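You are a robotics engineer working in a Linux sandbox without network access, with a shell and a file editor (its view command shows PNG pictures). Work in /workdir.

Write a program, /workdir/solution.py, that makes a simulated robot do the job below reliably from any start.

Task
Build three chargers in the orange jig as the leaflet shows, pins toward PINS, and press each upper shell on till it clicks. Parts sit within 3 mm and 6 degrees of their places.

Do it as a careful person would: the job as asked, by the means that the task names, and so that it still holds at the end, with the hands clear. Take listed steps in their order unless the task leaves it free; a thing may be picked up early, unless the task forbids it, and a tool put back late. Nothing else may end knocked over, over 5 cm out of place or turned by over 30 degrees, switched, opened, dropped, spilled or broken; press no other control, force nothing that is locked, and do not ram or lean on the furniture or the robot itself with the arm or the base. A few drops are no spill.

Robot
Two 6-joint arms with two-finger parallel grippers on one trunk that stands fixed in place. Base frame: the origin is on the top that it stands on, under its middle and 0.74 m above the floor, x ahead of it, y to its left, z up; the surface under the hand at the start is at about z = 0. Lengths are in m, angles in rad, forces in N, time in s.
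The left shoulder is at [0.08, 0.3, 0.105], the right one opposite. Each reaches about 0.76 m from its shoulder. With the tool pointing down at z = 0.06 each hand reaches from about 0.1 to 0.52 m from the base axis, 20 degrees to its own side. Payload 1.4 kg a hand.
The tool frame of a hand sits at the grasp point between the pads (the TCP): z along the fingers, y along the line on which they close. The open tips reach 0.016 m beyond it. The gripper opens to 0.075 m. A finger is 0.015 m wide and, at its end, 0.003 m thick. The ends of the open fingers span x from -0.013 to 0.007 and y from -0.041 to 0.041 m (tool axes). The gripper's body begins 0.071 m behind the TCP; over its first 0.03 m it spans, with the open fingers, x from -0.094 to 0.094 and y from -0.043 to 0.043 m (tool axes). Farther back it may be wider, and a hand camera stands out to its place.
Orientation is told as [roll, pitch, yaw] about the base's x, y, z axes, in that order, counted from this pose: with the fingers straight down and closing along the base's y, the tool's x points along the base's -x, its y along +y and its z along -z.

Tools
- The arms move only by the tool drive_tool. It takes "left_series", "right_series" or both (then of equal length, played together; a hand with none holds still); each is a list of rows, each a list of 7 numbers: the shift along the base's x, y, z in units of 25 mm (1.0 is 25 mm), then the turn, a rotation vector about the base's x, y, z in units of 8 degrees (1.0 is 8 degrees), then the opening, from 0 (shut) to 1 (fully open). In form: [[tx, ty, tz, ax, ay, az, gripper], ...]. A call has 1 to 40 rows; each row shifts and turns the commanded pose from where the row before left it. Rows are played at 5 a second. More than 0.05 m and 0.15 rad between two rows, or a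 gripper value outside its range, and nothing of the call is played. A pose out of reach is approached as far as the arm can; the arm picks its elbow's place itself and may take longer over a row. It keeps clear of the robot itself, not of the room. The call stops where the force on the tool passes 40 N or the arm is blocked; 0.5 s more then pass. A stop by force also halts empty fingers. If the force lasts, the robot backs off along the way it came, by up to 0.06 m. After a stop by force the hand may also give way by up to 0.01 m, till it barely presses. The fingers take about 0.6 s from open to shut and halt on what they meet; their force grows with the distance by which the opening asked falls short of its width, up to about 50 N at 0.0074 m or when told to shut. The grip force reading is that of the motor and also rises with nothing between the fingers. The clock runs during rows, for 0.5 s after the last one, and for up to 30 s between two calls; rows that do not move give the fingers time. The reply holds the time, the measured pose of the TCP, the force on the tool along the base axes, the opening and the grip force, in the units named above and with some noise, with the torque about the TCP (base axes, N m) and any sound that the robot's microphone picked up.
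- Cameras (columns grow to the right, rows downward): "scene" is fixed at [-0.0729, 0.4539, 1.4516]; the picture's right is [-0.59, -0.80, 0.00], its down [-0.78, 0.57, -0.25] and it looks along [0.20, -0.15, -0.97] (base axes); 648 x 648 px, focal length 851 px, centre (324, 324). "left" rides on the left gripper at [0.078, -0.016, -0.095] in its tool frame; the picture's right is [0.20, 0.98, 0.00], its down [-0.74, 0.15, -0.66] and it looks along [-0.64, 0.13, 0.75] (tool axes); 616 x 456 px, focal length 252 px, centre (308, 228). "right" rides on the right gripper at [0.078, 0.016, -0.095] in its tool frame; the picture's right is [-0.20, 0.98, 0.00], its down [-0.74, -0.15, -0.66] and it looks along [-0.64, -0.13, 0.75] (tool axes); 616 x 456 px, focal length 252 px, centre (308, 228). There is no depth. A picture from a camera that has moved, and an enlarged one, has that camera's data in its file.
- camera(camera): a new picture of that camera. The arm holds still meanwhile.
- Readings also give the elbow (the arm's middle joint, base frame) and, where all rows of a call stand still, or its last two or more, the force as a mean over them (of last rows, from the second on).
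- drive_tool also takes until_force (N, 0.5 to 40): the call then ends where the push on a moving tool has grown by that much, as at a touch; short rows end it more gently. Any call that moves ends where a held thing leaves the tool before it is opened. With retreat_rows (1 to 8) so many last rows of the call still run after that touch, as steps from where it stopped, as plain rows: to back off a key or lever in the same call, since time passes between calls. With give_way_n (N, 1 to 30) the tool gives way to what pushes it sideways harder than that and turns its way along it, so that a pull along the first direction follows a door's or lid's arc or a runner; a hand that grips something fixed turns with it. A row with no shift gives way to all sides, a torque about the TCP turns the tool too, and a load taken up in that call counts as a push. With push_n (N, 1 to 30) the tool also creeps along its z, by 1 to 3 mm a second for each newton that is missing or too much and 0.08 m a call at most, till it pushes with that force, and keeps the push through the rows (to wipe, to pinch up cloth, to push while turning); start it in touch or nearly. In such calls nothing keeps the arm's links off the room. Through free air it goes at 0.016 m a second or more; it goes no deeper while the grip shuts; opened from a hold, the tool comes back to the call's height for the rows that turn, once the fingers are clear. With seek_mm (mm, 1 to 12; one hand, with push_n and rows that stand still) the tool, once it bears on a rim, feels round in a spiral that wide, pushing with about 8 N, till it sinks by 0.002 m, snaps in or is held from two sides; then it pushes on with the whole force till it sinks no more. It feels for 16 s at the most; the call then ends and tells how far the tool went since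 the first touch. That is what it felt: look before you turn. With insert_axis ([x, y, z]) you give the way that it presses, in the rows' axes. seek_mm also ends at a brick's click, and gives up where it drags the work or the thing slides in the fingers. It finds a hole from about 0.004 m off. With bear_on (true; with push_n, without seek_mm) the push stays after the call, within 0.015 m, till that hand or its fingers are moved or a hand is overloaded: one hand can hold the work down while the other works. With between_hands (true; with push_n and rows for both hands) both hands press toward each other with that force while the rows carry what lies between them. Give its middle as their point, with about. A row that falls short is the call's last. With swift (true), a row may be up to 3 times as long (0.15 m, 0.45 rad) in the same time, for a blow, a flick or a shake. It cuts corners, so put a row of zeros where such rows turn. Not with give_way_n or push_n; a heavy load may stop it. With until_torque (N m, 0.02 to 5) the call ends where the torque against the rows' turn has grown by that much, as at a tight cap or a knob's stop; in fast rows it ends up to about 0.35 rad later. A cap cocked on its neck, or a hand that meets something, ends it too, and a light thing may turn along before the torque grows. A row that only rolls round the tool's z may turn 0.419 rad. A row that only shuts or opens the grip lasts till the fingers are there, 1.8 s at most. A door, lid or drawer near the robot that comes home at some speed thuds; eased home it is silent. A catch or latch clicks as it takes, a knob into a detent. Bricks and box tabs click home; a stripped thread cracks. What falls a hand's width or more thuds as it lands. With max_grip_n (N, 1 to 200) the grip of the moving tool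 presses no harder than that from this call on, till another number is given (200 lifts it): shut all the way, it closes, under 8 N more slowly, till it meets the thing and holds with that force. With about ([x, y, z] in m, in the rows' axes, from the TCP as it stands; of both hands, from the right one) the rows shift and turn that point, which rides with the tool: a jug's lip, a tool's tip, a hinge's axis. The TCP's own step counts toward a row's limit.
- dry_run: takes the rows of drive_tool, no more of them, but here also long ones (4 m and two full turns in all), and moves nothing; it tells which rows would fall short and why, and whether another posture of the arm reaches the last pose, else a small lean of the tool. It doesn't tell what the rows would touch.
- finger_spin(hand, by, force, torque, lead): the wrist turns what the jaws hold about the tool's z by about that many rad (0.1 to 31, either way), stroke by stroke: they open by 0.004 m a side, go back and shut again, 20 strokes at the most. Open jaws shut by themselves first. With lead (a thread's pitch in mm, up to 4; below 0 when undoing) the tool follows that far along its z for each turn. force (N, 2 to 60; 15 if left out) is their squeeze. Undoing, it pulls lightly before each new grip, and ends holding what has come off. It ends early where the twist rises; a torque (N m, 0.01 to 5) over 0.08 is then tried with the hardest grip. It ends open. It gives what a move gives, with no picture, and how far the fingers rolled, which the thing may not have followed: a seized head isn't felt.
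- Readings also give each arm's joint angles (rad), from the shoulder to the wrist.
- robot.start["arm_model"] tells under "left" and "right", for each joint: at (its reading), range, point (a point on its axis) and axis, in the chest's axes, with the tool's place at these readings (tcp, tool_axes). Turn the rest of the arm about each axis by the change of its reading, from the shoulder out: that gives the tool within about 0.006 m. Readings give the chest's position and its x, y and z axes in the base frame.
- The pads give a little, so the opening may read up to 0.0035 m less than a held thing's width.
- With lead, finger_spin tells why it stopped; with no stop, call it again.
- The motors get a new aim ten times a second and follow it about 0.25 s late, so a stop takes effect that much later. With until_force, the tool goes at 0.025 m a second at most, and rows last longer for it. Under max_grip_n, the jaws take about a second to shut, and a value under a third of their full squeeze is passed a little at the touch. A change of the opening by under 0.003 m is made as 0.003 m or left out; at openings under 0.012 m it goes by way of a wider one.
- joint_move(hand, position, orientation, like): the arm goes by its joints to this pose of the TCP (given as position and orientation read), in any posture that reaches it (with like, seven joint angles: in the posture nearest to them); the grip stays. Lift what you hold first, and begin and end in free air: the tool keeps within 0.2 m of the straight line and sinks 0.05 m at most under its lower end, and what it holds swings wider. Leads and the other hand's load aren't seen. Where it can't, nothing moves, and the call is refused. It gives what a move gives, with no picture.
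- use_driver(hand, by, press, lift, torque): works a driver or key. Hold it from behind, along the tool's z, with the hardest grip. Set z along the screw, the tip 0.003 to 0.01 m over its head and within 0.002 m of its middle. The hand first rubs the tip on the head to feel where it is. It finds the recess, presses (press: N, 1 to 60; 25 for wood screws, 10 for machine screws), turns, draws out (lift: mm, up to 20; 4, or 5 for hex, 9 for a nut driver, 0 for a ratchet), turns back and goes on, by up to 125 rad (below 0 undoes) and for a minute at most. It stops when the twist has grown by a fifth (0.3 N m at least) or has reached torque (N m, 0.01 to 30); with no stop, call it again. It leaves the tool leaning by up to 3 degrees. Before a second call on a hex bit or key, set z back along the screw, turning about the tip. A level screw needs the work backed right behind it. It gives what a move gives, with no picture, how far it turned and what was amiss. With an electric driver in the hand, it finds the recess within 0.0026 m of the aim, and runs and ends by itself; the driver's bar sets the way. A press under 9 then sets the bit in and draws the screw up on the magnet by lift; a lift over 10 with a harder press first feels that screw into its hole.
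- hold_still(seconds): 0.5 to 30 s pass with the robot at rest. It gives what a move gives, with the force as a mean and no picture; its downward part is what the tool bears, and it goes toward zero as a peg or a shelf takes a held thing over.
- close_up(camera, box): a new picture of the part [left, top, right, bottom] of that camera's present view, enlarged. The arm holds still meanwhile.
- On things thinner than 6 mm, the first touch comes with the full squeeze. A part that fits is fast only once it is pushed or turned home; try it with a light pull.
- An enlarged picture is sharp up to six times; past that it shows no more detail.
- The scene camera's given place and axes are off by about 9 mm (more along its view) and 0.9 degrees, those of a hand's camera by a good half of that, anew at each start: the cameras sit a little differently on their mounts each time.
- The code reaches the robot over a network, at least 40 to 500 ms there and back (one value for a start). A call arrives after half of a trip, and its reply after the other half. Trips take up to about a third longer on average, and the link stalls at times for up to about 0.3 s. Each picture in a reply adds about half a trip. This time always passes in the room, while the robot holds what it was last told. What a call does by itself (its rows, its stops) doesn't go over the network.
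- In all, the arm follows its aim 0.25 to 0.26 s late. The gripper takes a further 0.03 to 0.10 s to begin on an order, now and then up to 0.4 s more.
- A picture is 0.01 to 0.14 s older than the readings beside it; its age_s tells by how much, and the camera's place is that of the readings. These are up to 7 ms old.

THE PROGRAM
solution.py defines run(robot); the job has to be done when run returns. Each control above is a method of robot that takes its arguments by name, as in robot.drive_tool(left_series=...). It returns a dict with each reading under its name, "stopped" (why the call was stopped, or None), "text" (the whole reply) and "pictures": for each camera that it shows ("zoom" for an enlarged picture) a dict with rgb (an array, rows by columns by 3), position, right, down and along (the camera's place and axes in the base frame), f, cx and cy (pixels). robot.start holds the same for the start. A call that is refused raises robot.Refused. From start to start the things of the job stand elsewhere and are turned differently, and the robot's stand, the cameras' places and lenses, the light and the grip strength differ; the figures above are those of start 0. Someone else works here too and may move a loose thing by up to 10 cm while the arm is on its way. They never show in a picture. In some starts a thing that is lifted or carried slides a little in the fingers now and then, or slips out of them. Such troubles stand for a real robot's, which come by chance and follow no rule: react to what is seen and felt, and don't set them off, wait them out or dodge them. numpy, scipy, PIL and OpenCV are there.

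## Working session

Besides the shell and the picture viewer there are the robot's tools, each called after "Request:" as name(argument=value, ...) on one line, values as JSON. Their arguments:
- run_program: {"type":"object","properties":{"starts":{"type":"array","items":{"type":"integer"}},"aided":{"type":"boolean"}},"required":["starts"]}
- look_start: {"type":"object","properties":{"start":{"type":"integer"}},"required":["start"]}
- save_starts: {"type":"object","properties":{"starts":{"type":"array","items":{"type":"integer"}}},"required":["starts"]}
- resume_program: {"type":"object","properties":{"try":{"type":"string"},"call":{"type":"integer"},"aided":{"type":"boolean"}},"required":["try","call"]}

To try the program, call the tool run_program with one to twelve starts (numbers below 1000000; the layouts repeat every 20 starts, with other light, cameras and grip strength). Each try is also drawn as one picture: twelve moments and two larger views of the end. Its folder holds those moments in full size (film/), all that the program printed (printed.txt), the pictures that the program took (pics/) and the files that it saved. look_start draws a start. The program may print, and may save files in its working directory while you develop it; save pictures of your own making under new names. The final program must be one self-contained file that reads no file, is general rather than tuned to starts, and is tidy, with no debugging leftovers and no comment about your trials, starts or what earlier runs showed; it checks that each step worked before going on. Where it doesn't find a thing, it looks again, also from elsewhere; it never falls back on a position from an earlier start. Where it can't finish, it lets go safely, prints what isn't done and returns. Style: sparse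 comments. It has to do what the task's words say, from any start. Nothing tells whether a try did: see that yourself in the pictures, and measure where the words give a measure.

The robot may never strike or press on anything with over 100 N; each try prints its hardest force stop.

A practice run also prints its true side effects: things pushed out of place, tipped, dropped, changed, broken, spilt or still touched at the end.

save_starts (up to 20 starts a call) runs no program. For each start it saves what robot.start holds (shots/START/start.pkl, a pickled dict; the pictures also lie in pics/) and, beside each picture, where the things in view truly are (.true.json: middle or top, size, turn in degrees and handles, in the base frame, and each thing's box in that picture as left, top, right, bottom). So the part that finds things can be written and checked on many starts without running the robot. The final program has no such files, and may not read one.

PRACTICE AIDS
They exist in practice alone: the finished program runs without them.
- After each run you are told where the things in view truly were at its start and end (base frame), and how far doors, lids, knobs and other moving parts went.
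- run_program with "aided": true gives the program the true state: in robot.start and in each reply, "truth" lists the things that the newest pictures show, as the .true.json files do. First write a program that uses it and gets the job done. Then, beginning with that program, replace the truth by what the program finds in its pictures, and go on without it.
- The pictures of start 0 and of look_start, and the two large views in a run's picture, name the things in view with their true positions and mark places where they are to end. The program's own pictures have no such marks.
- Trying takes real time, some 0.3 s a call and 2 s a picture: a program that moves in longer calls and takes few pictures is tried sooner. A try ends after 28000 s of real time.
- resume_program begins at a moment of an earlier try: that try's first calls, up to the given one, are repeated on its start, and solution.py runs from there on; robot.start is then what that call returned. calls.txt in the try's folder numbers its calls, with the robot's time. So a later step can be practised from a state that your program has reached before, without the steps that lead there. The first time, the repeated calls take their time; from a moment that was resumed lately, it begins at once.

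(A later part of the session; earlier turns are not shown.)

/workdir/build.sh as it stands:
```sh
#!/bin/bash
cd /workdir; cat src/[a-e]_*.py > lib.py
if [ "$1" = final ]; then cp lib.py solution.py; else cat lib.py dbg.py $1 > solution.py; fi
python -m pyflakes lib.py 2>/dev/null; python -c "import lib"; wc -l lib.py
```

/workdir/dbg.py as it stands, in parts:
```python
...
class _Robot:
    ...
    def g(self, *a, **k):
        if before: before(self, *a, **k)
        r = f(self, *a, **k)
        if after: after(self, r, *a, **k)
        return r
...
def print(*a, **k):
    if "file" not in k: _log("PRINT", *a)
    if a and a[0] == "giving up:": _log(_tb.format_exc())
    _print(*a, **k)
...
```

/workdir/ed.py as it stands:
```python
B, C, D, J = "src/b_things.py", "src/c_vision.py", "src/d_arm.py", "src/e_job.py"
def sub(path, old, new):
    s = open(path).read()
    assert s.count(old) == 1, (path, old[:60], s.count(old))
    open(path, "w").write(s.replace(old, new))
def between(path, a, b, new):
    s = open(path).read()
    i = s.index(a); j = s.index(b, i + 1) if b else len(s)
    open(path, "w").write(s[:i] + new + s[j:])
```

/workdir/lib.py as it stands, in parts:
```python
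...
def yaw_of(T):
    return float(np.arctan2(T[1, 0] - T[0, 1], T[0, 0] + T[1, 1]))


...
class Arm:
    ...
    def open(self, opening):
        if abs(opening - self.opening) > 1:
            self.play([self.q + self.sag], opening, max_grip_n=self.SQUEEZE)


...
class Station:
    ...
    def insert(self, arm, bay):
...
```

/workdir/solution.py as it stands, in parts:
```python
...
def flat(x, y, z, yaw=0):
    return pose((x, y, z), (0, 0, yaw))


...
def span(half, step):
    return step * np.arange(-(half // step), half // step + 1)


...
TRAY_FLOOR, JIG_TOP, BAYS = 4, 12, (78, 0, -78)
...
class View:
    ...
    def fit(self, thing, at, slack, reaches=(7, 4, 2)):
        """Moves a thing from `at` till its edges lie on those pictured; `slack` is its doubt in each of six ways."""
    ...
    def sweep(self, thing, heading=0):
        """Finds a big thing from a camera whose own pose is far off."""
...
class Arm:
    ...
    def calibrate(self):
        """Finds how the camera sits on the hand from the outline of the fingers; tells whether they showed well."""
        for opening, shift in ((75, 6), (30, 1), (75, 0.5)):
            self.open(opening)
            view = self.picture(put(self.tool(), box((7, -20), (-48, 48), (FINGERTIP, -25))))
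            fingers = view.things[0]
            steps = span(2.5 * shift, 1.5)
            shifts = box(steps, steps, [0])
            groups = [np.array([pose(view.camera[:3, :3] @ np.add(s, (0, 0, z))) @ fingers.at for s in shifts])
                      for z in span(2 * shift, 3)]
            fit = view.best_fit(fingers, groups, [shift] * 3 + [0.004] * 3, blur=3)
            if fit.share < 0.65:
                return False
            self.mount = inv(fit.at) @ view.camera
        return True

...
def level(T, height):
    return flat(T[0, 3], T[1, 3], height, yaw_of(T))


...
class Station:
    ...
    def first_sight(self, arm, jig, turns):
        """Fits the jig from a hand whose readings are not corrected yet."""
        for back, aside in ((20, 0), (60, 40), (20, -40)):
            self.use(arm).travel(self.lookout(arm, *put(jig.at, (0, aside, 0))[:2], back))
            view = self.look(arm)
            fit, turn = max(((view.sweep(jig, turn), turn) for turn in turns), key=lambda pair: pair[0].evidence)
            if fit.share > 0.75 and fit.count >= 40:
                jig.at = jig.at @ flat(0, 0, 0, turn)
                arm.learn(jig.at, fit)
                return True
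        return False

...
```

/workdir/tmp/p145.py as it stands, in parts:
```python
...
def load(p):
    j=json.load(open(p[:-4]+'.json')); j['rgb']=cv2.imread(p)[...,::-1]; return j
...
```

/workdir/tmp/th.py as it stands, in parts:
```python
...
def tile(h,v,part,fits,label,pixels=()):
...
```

```bash
cd /workdir; cat tmp/found.py; cat dbg.py | head -120; sed -n 1,40p runs/041_start165/log.txt | cut -c1-200
```

```text
import sys,json,glob,numpy as np
for d in sorted(glob.glob(f'runs/{sys.argv[1]}_start*')):
    s=int(d.split('start')[1])
    try: F=json.load(open(d+'/found.json'))
    except OSError: print(s,'no file'); continue
    T={(t['name'].replace('charger ',''),)+tuple(t['centre']):t for f in glob.glob(f'shots/{s%20}/pics/*.true.json') for t in json.load(open(f))['things']}
    odd=[]
    for name,x,y,z,yaw in F['parts']:
        c=[(np.hypot(k[1]*1e3-x,k[2]*1e3-y),t['yaw']) for k,t in T.items() if k[0]==name]
        dist,ty=min(c) if c else (999,0)
        dy=(np.degrees(yaw)-ty-90+180)%360-180
        if (dist>12 or abs(dy)>6) and not (len(c)<3 and 65<dist<165): odd.append((name,round(x),round(y),round(z),round(dist),round(dy)))
    print(s,F['views'],len(F['parts']),odd)


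# ---- development hooks
import pickle as _pk, time as _time, sys as _sys, traceback as _tb
np.set_printoptions(precision=2, suppress=True, linewidth=200)
_LOG = open("log.txt", "w"); _T0 = _time.time(); _REC = dict(calls=[], fits=[]); _N = [0]
def _log(*a): print(f"{_N[0]:4d} {_time.time()-_T0:6.0f}", *a, file=_LOG, flush=True)
_K = np.array([1, 1, 1, 1e3, 1e3, 1e3])
def _f(v): return " ".join(f"{x:.1f}" if i < 3 else f"{x:.0f}" for i, x in enumerate(np.asarray(v) * _K))
class _Robot:
    def __init__(s, r):
        s.r, s.start, s.Refused = r, r.start, r.Refused
        _REC["start"] = {k: v for k, v in r.start.items()}
    def __getattr__(s, name):
        def call(**kw):
            rep = getattr(s.r, name)(**kw); _N[0] += 1
            rec = dict(rep); rec["pictures"] = {k: {a: b for a, b in p.items() if a != "rgb"} for k, p in rep.get("pictures", {}).items()}
            _REC["calls"].append((name, kw, rec))
            for p in rep.get("pictures", {}).values(): p["n"] = _N[0]
            ex = [l for l in rep["text"].split("\n") if l and not l.startswith(("left_", "right_", "chest", "time_s")) and "joints allow" not in l]
            if ex and name not in ("camera", "close_up", "dry_run"): _log("  TEXT", ex, rep["stopped"])
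            return rep
        return call
def _wrap(cls, name, after=None, before=None):
    f = getattr(cls, name)
    def g(self, *a, **k):
        if before: before(self, *a, **k)
        r = f(self, *a, **k)
        if after: after(self, r, *a, **k)
        return r
    setattr(cls, name, g)
def _name(t): return t.kind.name if t.kind else "jig" if len(t.shape.solids) > 20 else "fingers"
_depth = [0]
def _vinit(s, r, raw, *a, **k): s.n = raw.get("n", 0)
_wrap(View, "__init__", _vinit)
def _rec(s, thing, fit, how):
    _REC["fits"].append(dict(n=s.n, name=_name(thing), at=fit.at, was=thing.at, share=fit.share, count=fit.count, camera=s.camera, how=how,
        things=[(_name(t), t.at) for t in s.things if t is not thing], width=2 * (s.things[0].shape.pts[:, 1].max() - 28) if s.things else 0))
    _log(f"    {how} #{s.n} {_name(thing)} {fit.share:.2f}/{fit.count} at {fit.at[:3,3]} d {_f(twist(inv(thing.at) @ fit.at))}")
def _b(s, *a, **k): _depth[0] += 1
def _a(s, r, thing, *a, **k):
    _depth[0] -= 1
    if s.f > 300 or r.share > 0.65 or not thing.kind: _rec(s, thing, r, "best")
_wrap(View, "best_fit", _a, _b)
_wrap(View, "fit", lambda s, r, thing, *a, **k: _depth[0] or _rec(s, thing, r, "fit"))
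_wrap(Station, "hand_for", lambda s, r, arm, bay, off: setattr(arm, "_seat", s.seat(arm.held.kind, bay)))
def _rf(s, r, q, joints=True, via=(), free=True):
    if s.held and hasattr(s, "_seat") and apart(s._seat, s.held.at) < 20:
        return _log(f"   {s.name[0]} move{len(via)} {''.join(str(int(j)) for j in np.ones(6)*joints)} OFF {_f(twist(inv(s._seat) @ s.held.at))} miss {_f(shift_between(s.read, s.chain.forward(q)[0]))} F {s.reply[s.name+'_force']}")
    _log(f"   {s.name[0]} move{len(via)} {''.join(str(int(j)) for j in np.ones(6)*joints)} at {s.tool()[:3,3].round(1)} miss {_f(shift_between(s.read, s.chain.forward(q)[0]))} | dq {((q-s.q)*1e3).round()} sag {(s.sag*1e3).round()} F {s.reply[s.name+'_force']} w {s.width:.1f}")
_wrap(Arm, "reach_for", _rf)
_wrap(Arm, "open", lambda s, r, o: _log(f"   {s.name[0]} open {o} -> {s.width:.1f} {s.reply[s.name+'_gripper_force']}"))
_wrap(Arm, "calibrate", lambda s, r: _log("mount", _f(twist(s.mount))))
for _m in ("pick", "insert", "set_down", "release", "stock", "stopover", "find_jig", "close", "recover", "hood", "confirm", "hunt", "peek"):
    if hasattr(Station, _m):
        _wrap(Station, _m, before=lambda s, *a, _m=_m, **k: _log(_m.upper(), *[getattr(x, "name", None) or (_name(x) + str(x.at[:3, 3]) if isinstance(x, Thing) else x if isinstance(x, int) else "") for x in a]))
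_wrap(Station, "sight_bay", lambda s, r, arm, bay, part: _log(f"  bay {bay} {part.kind.name} off {_f(twist(inv(s.seat(part.kind, bay)) @ part.at))}" + (f" grip {_f(twist(inv(hold(part.kind, 0, 0)  ) @ inv(arm.grip)))}" if arm.held else "")))
_wrap(Station, "seated", lambda s, r, arm, view, bay: _log(f"  SEATED {r} {_f(twist(inv(s.seat(arm.held.kind, bay)) @ arm.held.at))}"))
_wrap(View, "unlikeness", lambda s, r, thing, at: s.f > 300 and _log(f"      unlike #{s.n} {thing.kind.name} {r:.2f} yaw {yaw_of(at):.2f}"))
_wrap(Station, "confirm", lambda s, r, arm, bay, part: _log(f"  CONFIRMED {_f(twist(inv(s.seat(part.kind, bay)) @ part.at))}"))
_wrap(Station, "spot", lambda s, r, view, *a: _log("SPOT", [(p.kind.name[:3], *p.at[:3, 3].round().astype(int).tolist()) for p in s.loose]))
def _strays(s, thing, spread):
    _REC.setdefault("hunts", []).append(dict(n=s.n, name=_name(thing), was=thing.at, camera=s.camera, things=[(_name(t), t.at) for t in s.things], width=2 * (s.things[0].shape.pts[:, 1].max() - 28)))
_wrap(View, "strays", before=_strays)
_wrap(Station, "shifted", lambda s, r, view, bay, sh: _log("  SHIFTED", r, _f(twist(inv(s.seat(SHIELD, bay)) @ sh.at))))
_wrap(Arm, "press", lambda s, r, f: _log("PRESSED", s.clicked, s.tool()[:3, 3]))
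_run = run
_print = print
def print(*a, **k):
    if "file" not in k: _log("PRINT", *a)
    if a and a[0] == "giving up:": _log(_tb.format_exc())
    _print(*a, **k)
def run(robot):
    try: _run(_Robot(robot))
    except BaseException: _log(_tb.format_exc()); raise
    finally: _pk.dump(_REC, open("rec.pkl", "wb")); _print(f"real {_time.time()-_T0:.0f} s, cpu {_time.process_time():.0f} s")
   1      1    l move0 111111 at [399.9 299.8 135.4] miss 0.1 0.1 -0.4 2 -0 -2 | dq [ 1.  0.  1. -2.  2. -1.] sag [ 0.  0.  0. -1.  1. -0.] F [-4.1, -0.4, -1.7] w 75.0
   1      1    l open 75 -> 75.0 0.0
   2      4     best #2 fingers 0.93/132 at [407.66 305.05 133.83] d -7.8 5.2 1.6 6 -1 1
   3      6    l open 30 -> 29.9 0.0
   4      7     best #4 fingers 0.84/181 at [399.71 299.35 135.9 ] d -0.1 -0.1 -0.1 -1 -4 -1
   5      8    l open 75 -> 75.0 0.1
   6     10     best #6 fingers 0.91/134 at [399.39 299.17 135.74] d 0.1 0.1 0.1 3 3 2
   6     10 mount 86.2 -20.5 -96.4 -606 -483 1305
   7     14    l move15 111111 at [180.9 443.3 135.6] miss 0.3 -0.3 -0.6 -5 -5 9 | dq [-5.  0.  2. -2. -7.  4.] sag [-1.  0.  1. -1. -2.  1.] F [1.7, 1.1, 1.7] w 75.0
   8     15    r move0 111111 at [ 399.3 -299.4  133.3] miss 0.7 -0.7 1.7 2 -3 -5 | dq [-3.  1. -9.  5. -2.  2.] sag [-1.  0. -3.  2. -1.  1.] F [0.2, 0.3, -1.1] w 75.0
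   8     15    r open 75 -> 75.0 0.1
   9     17     best #9 fingers 0.95/156 at [ 400.03 -294.15  139.6 ] d -0.7 5.2 -6.3 -2 -15 -3
  10     18    r open 30 -> 30.3 0.1
  11     20     best #11 fingers 0.94/144 at [ 399.87 -298.51  133.06] d -0.3 0.1 0.1 4 -6 5
  12     21    r open 75 -> 75.0 0.3
  13     22     best #13 fingers 0.97/153 at [ 399.54 -298.24  133.36] d 0.2 -0.0 -0.1 -2 1 -4
  13     22 mount 76.8 11.1 -90.8 -497 -620 1693
  14     26    r move15 111111 at [ 182.1 -442.5  136.4] miss -0.9 -0.9 -1.4 0 4 8 | dq [-2.  3.  4. -4.  3. -9.] sag [-2.  1. -2.  0.  0. -3.] F [2.8, -0.3, 1.8] w 75.0
  14     26 FIND_JIG
  16     34    r move28 111111 at [252.6 -35.8 135.6] miss -0.4 -0.4 -0.6 2 2 -7 | dq [-2. -2.  6. -3. -3.  5.] sag [-2.  0.  0. -1. -1. -1.] F [-1.2, -4.1, -1.5] w 75.0
  17     36     best #17 jig 0.95/244 at [302.38 -64.43  13.  ] d 36.8 -45.7 1.0 -26 35 -62
  17     37     best #17 jig 0.49/202 at [305.89 -63.64  10.53] d 40.3 -45.1 -1.5 -14 31 3057
  18     41    r move27 111111 at [ 181.6 -443.9  135. ] miss -0.3 0.5 -0.0 1 2 8 | dq [ 3. -0.  1.  2.  1. -6.] sag [-1.  0.  1. -0. -0. -3.] F [2.7, -1.7, 1.3] w 75.0
  19     47    l move32 111111 at [252.5  -2.5 134.7] miss 0.7 -0.6 0.3 -2 -7 -6 | dq [ 2. -1. -1. -3.  5. -4.] sag [-1. -0.  1. -3.  0. -0.] F [-2.9, 4.9, -1.5] w 75.0
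  20     51     best #20 jig 0.95/165 at [300.46 -60.33  17.25] d 35.0 -41.6 5.3 -39 -13 -28
  20     51 STOCK lower shell
  21     54    l move14 111111 at [213.3 276.7 135.1] miss -0.1 -0.1 -0.2 2 1 0 | dq [ 1.  1. -0.  1.  1.  1.] sag [-0.  0.  1. -2.  0.  0.] F [2.0, -1.1, 1.7] w 75.0
  22     57     best #22 lower shell 0.94/116 at [215.36 369.22   2.76] d -1.0 -0.1 -1.2 5 5 -61
  22     58     best #22 lower shell 1.00/97 at [210.89 293.16   2.13] d -0.9 -0.3 -1.9 0 5 -60
  22     58     best #22 lower shell 1.00/95 at [206.69 217.48   0.83] d -1.1 0.2 -3.2 2 -2 -55
  22     59     best #22 lower shell 0.96/116 at [215.35 369.22   2.77] d 7.5 -13.3 -1.2 4 5 -60
  22     59     best #22 board 1.00/11 at [331.79 361.74   3.68] d 7.5 13.6 -0.3 1 4 -66
  22     60     best #22 board 0.99/28 at [328.8  286.52   0.78] d 6.0 1.2 -3.2 3 3 -62
  22     60     best #22 board 1.00/17 at [323.72 210.75   1.1 ] d 8.7 -6.3 -2.9 -2 -0 -59
  22     60     best #22 board 0.71/52 at [207.4  220.74  12.59] d 2.9 0.9 8.6 34 25 3086
  22     61     best #22 pin block 0.76/17 at [399.25 196.25   3.16] d 1.6 -2.3 -0.8 9 -4 2000
  22     62     best #22 port block 1.00/13 at [392.39 281.31   6.57] d -2.4 -1.0 2.6 7 -0 3007
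  22     62     best #22 port block 1.00/12 at [398.32 355.67   5.62] d -2.3 -0.1 1.6 -4 11 -2964
  22     62     best #22 port block 1.00/11 at [386.84 208.55   6.72] d -2.5 1.0 2.7 -0 3 2990
  22     62     best #22 port block 1.00/13 at [392.38 281.32   6.59] d -8.5 -1.0 2.6 7 -1 3007
```

```bash
cd /workdir; cat > tmp/anchor.py <<'E'
import sys, json, glob, pickle
sys.path.insert(0,'.')
from lib import *
np.set_printoptions(precision=1, suppress=True, linewidth=200)
rows=[]
for d in sorted(glob.glob('runs/0[34]*_start*')):
    s=int(d.split('start')[1])
    try: rec=pickle.load(open(d+'/rec.pkl','rb'))
    except Exception: continue
    js=[f for f in rec['fits'] if f['name']=='jig' and f['share']>0.75 and f['how']=='best']
    if len(js)<2: continue
    T=[t for f in glob.glob(f'shots/{s%20}/pics/*.true.json') for t in json.load(open(f))['things'] if 'jig' in t['name']]
    if not T: continue
    t=T[0]; c=np.array(t['centre'][:2])*1e3
    wrap=lambda a:(np.degrees(a)-t['yaw']+45)%90-45
    f=js[0]; g=js[1]
    rows.append((s,*(f['was'][:2,3]-c),wrap(yaw_of(f['was'])),*(f['at'][:2,3]-c),wrap(yaw_of(f['at'])),*(g['at'][:2,3]-c),wrap(yaw_of(g['at']))))
A=np.array(sorted(set(rows)))
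print(len(A)); print(A[np.argsort(-np.hypot(A[:,1],A[:,2]))][:14]); print(A.mean(0),A.std(0)); print(np.abs(A).max(0))
E
python tmp/anchor.py
```

```text
0Traceback (most recent call last):
  File "/workdir/tmp/anchor.py", line 19, in <module>
    print(len(A)); print(A[np.argsort(-np.hypot(A[:,1],A[:,2]))][:14]); print(A.mean(0),A.std(0)); print(np.abs(A).max(0))
                                                ~^^^^^
IndexError: too many indices for array: array is 1-dimensional, but 2 were indexed
```

```bash
cd /workdir; python - <<'E'
import json,glob
for f in glob.glob('shots/5/pics/*.true.json'):
    print(f,[(t['name']) for t in json.load(open(f))['things']])
print(json.load(open('shots/5/pics/000_scene.true.json'))['things'][0])
E
ls runs/036_start*/rec.pkl | head -3; grep -l jig shots/*/pics/*.true.json | wc -l
```

```text
shots/5/pics/000_scene.true.json ['lower shell', 'charger board', 'pin block', 'port block', 'heat shield', 'lower shell', 'charger board', 'pin block', 'port block', 'heat shield', 'lower shell', 'charger board', 'pin block', 'port block', 'heat shield', 'upper shell']
shots/5/pics/000_right.true.json ['lower shell', 'charger board', 'pin block', 'port block', 'heat shield', 'lower shell', 'charger board', 'pin block', 'port block', 'heat shield', 'lower shell', 'charger board', 'pin block', 'port block', 'heat shield', 'upper shell']
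shots/5/pics/000_left.true.json ['lower shell', 'charger board', 'pin block', 'port block', 'heat shield', 'lower shell', 'charger board', 'pin block', 'port block', 'heat shield', 'lower shell', 'charger board', 'pin block', 'port block', 'heat shield', 'upper shell']
{'name': 'lower shell', 'centre': [0.248, 0.189, 0.009], 'size': [0.046, 0.111, 0.01], 'yaw': -96.0, 'tilt': 0, 'foot_top_z': [0.004, 0.014], 'box': [207, 404, 216, 417]}
runs/036_start132/rec.pkl
runs/036_start133/rec.pkl
runs/036_start134/rec.pkl
0
```

```bash
cd /workdir; cat > tmp/anchor.py <<'E'
import sys, json, glob, pickle
sys.path.insert(0,'.')
from lib import *
np.set_printoptions(precision=1, suppress=True, linewidth=200)
rows={}
for d in sorted(glob.glob('runs/0[234]*_start*')):
    s=int(d.split('start')[1])
    try: rec=pickle.load(open(d+'/rec.pkl','rb'))
    except Exception: continue
    js=[f for f in rec['fits'] if f['name']=='jig' and f['share']>0.75 and f['how']=='best']
    ns=sorted({f['n'] for f in js})
    if len(ns)<2 or ns[1]>30 or ns[0]<10: continue
    f,g=[max((f for f in js if f['n']==n),key=lambda f:f['share']) for n in ns[:2]]
    w=lambda a:(np.degrees(a)+45)%90-45
    rows[s]=(s,*f['was'][:2,3],w(yaw_of(f['was'])),*f['at'][:2,3],w(yaw_of(f['at'])),*g['at'][:2,3],w(yaw_of(g['at'])))
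A=np.array(list(rows.values()))
E=[]
for l in range(20):
    B=A[A[:,0]%20==l]
    c=(B[:,4:7].mean(0)+B[:,7:10].mean(0))/2
    print(l,len(B),c,B[:,1:4].mean(0)-c)
    E+=list(np.c_[B[:,0],B[:,1:]-np.tile(c,3)])
E=np.array(E)
print(E[np.argsort(-np.hypot(E[:,1],E[:,2]))][:14]); print(E.mean(0),E.std(0)); print(np.abs(E).max(0))
E
python tmp/anchor.py
```

```text
0 6 [302.7 254.4   0.2] [-0.  -5.7  0.1]
1 7 [302.4 256.2  -0.9] [ 1.6 -4.2  0.3]
2 7 [301.1 256.6  -1. ] [ 12.  -13.2   0.5]
3 8 [293.7 263.1   1.5] [  7.3 -12.6  -1.5]
4 6 [307.6  39.7  -1.5] [1.1 5.7 0.8]
5 5 [301.  -60.5  -0.6] [ 7.  -3.5  1. ]
6 7 [306.  245.1   0.8] [ 3.2 13.2 -0.2]
7 5 [298.5  55.2   1.3] [ 6.3 -0.8 -1.7]
8 5 [303.5 153.6   2.2] [-1.1 -0.8 -0.6]
9 5 [302.1  58.8   2.9] [  0.3 -12.4  -2.5]
10 6 [303.6  38.5   1. ] [-10.3  18.1  -2.4]
11 7 [312.8 235.3   0.4] [-2.6 17.8 -0.7]
12 5 [307.2 -88.8   0.1] [ 4.8 -3.2 -0.9]
13 6 [301.4  44.9  -0.4] [15.3 -0.2  0. ]
14 5 [300.2 152.3   1.8] [-1.8 -6.7 -3. ]
15 6 [302.1 242.8  -0.4] [-2.1 11.2  0.1]
16 6 [303.4 251.4   1.7] [ 9.3 -6.1 -2. ]
17 5 [299.9 111.6   0.4] [  3.3 -11.6  -0.8]
18 6 [301.6   2.7  -0.9] [ 9.  -3.4  2.3]
19 5 [300.  -57.3  -2.6] [12.  18.1  3. ]
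[[ 90.   -3.6  49.5  -3.   -1.4   1.2   0.8   4.2  -1.6  -0.9]
 [131.  -24.8  36.7  -0.4   2.4   6.6  -0.1  -0.5  -4.5  -0.1]
 [ 37.  -39.9  -7.6  -0.4   7.    3.   -1.7  -4.7  -2.    1.8]
 [ 39.   28.   29.3   2.6   6.9  12.5   2.   -6.5 -10.8  -1.9]
 [ 70.  -19.6  33.5  -1.   -3.7   1.4   0.8   4.3  -1.2  -0.8]
 [ 95.  -10.1  37.2   0.4  -1.9   8.4  -1.3   1.3  -9.5   1.2]
 [119.    8.   37.3   2.6   6.   13.1   2.   -6.7 -11.7  -2.1]
 [106.  -10.   34.9  -0.8   1.4   3.2   1.3   0.4  -2.2  -1.3]
 [ 25.   23.  -27.5   0.6   0.3   1.4  -1.2  -0.7   0.3   1. ]
 [  2.   18.9 -28.6  -1.    0.8  -3.3   2.2  -0.8   4.4  -2.3]
 [137.   32.1  -3.6  -2.4   2.8   2.5  -1.7  -5.3  -2.8   1.8]
 [ 92.   12.8  28.8  -2.1   1.7   1.1   1.1  -3.1  -0.2  -0.9]
 [ 71.  -12.8  28.7  -0.4   1.7   5.9   0.1  -1.7  -4.4   0.1]
 [ 96.    0.6 -31.4  -3.7  -0.7   1.6   1.4  -0.5  -1.2  -1.4]]
[81.5  3.8  0.1 -0.4  2.5 -1.5 -0.3 -2.5  1.5  0.3] [38.2 12.4 16.5  1.8  4.1  6.4  1.6  4.1  6.4  1.6]
[146.   39.9  49.5   4.9  12.7  13.1   2.8  12.9  13.8   2.7]
```

```bash
cd /workdir; PYTHONPATH=. python - <<'E'
from ed import *
sub(D,"for opening, shift in ((75, 6), (30, 1), (75, 0.5)):","for opening, shift, depth in ((75, 6, 30), (30, 1, 0), (75, 0.5, 0)):")
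sub(D,"for z in span(2 * shift, 3)]","for z in span(depth, 3)]")
sub(J,'''        """Fits the jig from a hand whose readings are not corrected yet."""''','''        """Fits the jig from a hand whose readings are not corrected yet; the first hand to see it fixes its place."""''')
sub(J,'''            fit, turn = max(((view.sweep(jig, turn), turn) for turn in turns), key=lambda pair: pair[0].evidence)
            if fit.share > 0.75 and fit.count >= 40:
                jig.at = jig.at @ flat(0, 0, 0, turn)
''','''            fit = max((view.sweep(jig, turn) for turn in turns), key=lambda f: f.evidence)
            if fit.share > 0.75 and fit.count >= 40:
                jig.at = jig.at if jig is self.jig else level(fit.at, JIG_TOP)
''')
E
./build.sh final; diff solution_final_037.py solution.py; grep -n "class Thing" -B2 -A12 src/*.py
```

```text
1443 lib.py
287a288,289
> # How many times more unlike its colours a part may look where there is other reason to expect it.
> LENIENCY = 1.4
385,386c387,389
<     def shows(self, part, fit):
<         return fit.share > 0.7 and fit.count >= 20 and self.unlikeness(part, fit.at) < part.kind.unlike
---
>     def shows(self, part, fit, lenient=False):
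>         limit = part.kind.unlike * (LENIENCY if lenient or fit.evidence > 60 else 1)
>         return fit.share > 0.7 and fit.count >= 20 and self.unlikeness(part, fit.at) < limit
734c737
<         for opening, shift in ((75, 6), (30, 1), (75, 0.5)):
---
>         for opening, shift, depth in ((75, 6, 30), (30, 1, 0), (75, 0.5, 0)):
741c744
<                       for z in span(2 * shift, 3)]
---
>                       for z in span(depth, 3)]
941c944
<         """A pose from which the hand's camera overlooks a place."""
---
>         """A pose from which the hand's camera overlooks a place; near the arm's base the hand tips inward for that."""
943,944c946,947
<         radius = np.clip(np.hypot(x - arm.base[0], y - arm.base[1]) - back, 185, 360)
<         return flat(*arm.base, bearing) @ flat(radius, 0, 135) @ FINGERS_DOWN
---
>         radius = np.clip(np.hypot(x - arm.base[0], y - arm.base[1]) - back, 155, 360)
>         return flat(*arm.base, bearing) @ pose((radius, 0, 135), (0, max(0, 185 - radius) / 200, 0)) @ FINGERS_DOWN
950c953
<         arm.travel(self.lookout(arm, arm.base[0] + 100, 1.4 * arm.base[1]))
---
>         arm.travel(self.lookout(arm, arm.base[0] + 160, 1.63 * arm.base[1]))
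969c972
<     def overlook(self, x, y):
---
>     def overlook(self, x, y, back=60):
971c974
<         arm.travel(self.lookout(arm, x, y))
---
>         arm.travel(self.lookout(arm, x, y, back))
975c978
<         for x, y in ((400, 0), (100, 0.4), (300, -0.4), (300, 0.5)):
---
>         for x, y in ((400, 0), (160, 0.63), (300, -0.4), (300, 0.5)):
982c985
<         """Fits the jig from a hand whose readings are not corrected yet."""
---
>         """Fits the jig from a hand whose readings are not corrected yet; the first hand to see it fixes its place."""
986c989
<             fit, turn = max(((view.sweep(jig, turn), turn) for turn in turns), key=lambda pair: pair[0].evidence)
---
>             fit = max((view.sweep(jig, turn) for turn in turns), key=lambda f: f.evidence)
988c991
<                 jig.at = jig.at @ flat(0, 0, 0, turn)
---
>                 jig.at = jig.at if jig is self.jig else level(fit.at, JIG_TOP)
1019c1022
<     def spot(self, view):
---
>     def spot(self, view, lenient=False):
1038c1041
<                 if view.shows(part, fit) and fit.at[2, 3] < TRAY_FLOOR + 9:
---
>                 if view.shows(part, fit, lenient) and fit.at[2, 3] < TRAY_FLOOR + 9:
1064,1065c1067,1068
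<             self.places.sort(key=lambda place: np.linalg.norm(place - part.at[:2, 3]))
<             self.spot(self.overlook(*part.at[:2, 3]))
---
>             self.places.append(part.at[:2, 3])
>             self.spot(self.overlook(*self.places[-1]))
1068c1071
<         for _ in self.places:
---
>         for lenient, back in [(False, 60)] * len(self.places) + [(True, 95)] * len(self.places):
1072c1075
<             self.spot(self.overlook(*self.places[-1]))
---
>             self.spot(self.overlook(*self.places[-1], back), lenient)
1125c1128
<             if fit.share >= 0.6 and view.unlikeness(part, fit.at) < 1.4 * part.kind.unlike:
---
>             if fit.share >= 0.6 and view.unlikeness(part, fit.at) < LENIENCY * part.kind.unlike:
src/b_things.py-118-
src/b_things.py-119-@dataclass(eq=False)
src/b_things.py:120:class Thing:
src/b_things.py-121-    shape: Shape
src/b_things.py-122-    at: np.ndarray
src/b_things.py-123-    kind: Kind = None
src/b_things.py-124-    home: np.ndarray = None   # where it last stood
src/b_things.py-125-    fallen: bool = False
src/b_things.py-126-    lost: bool = False
src/b_things.py-127-
src/b_things.py-128-
src/b_things.py-129-def corners(thing, margin=0):
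src/b_things.py-130-    return np.vstack([put(thing.at, thing.shape.pts) + d for d in box((-margin, margin), (-margin, margin), [0])])
src/b_things.py-131-
src/b_things.py-132-
```

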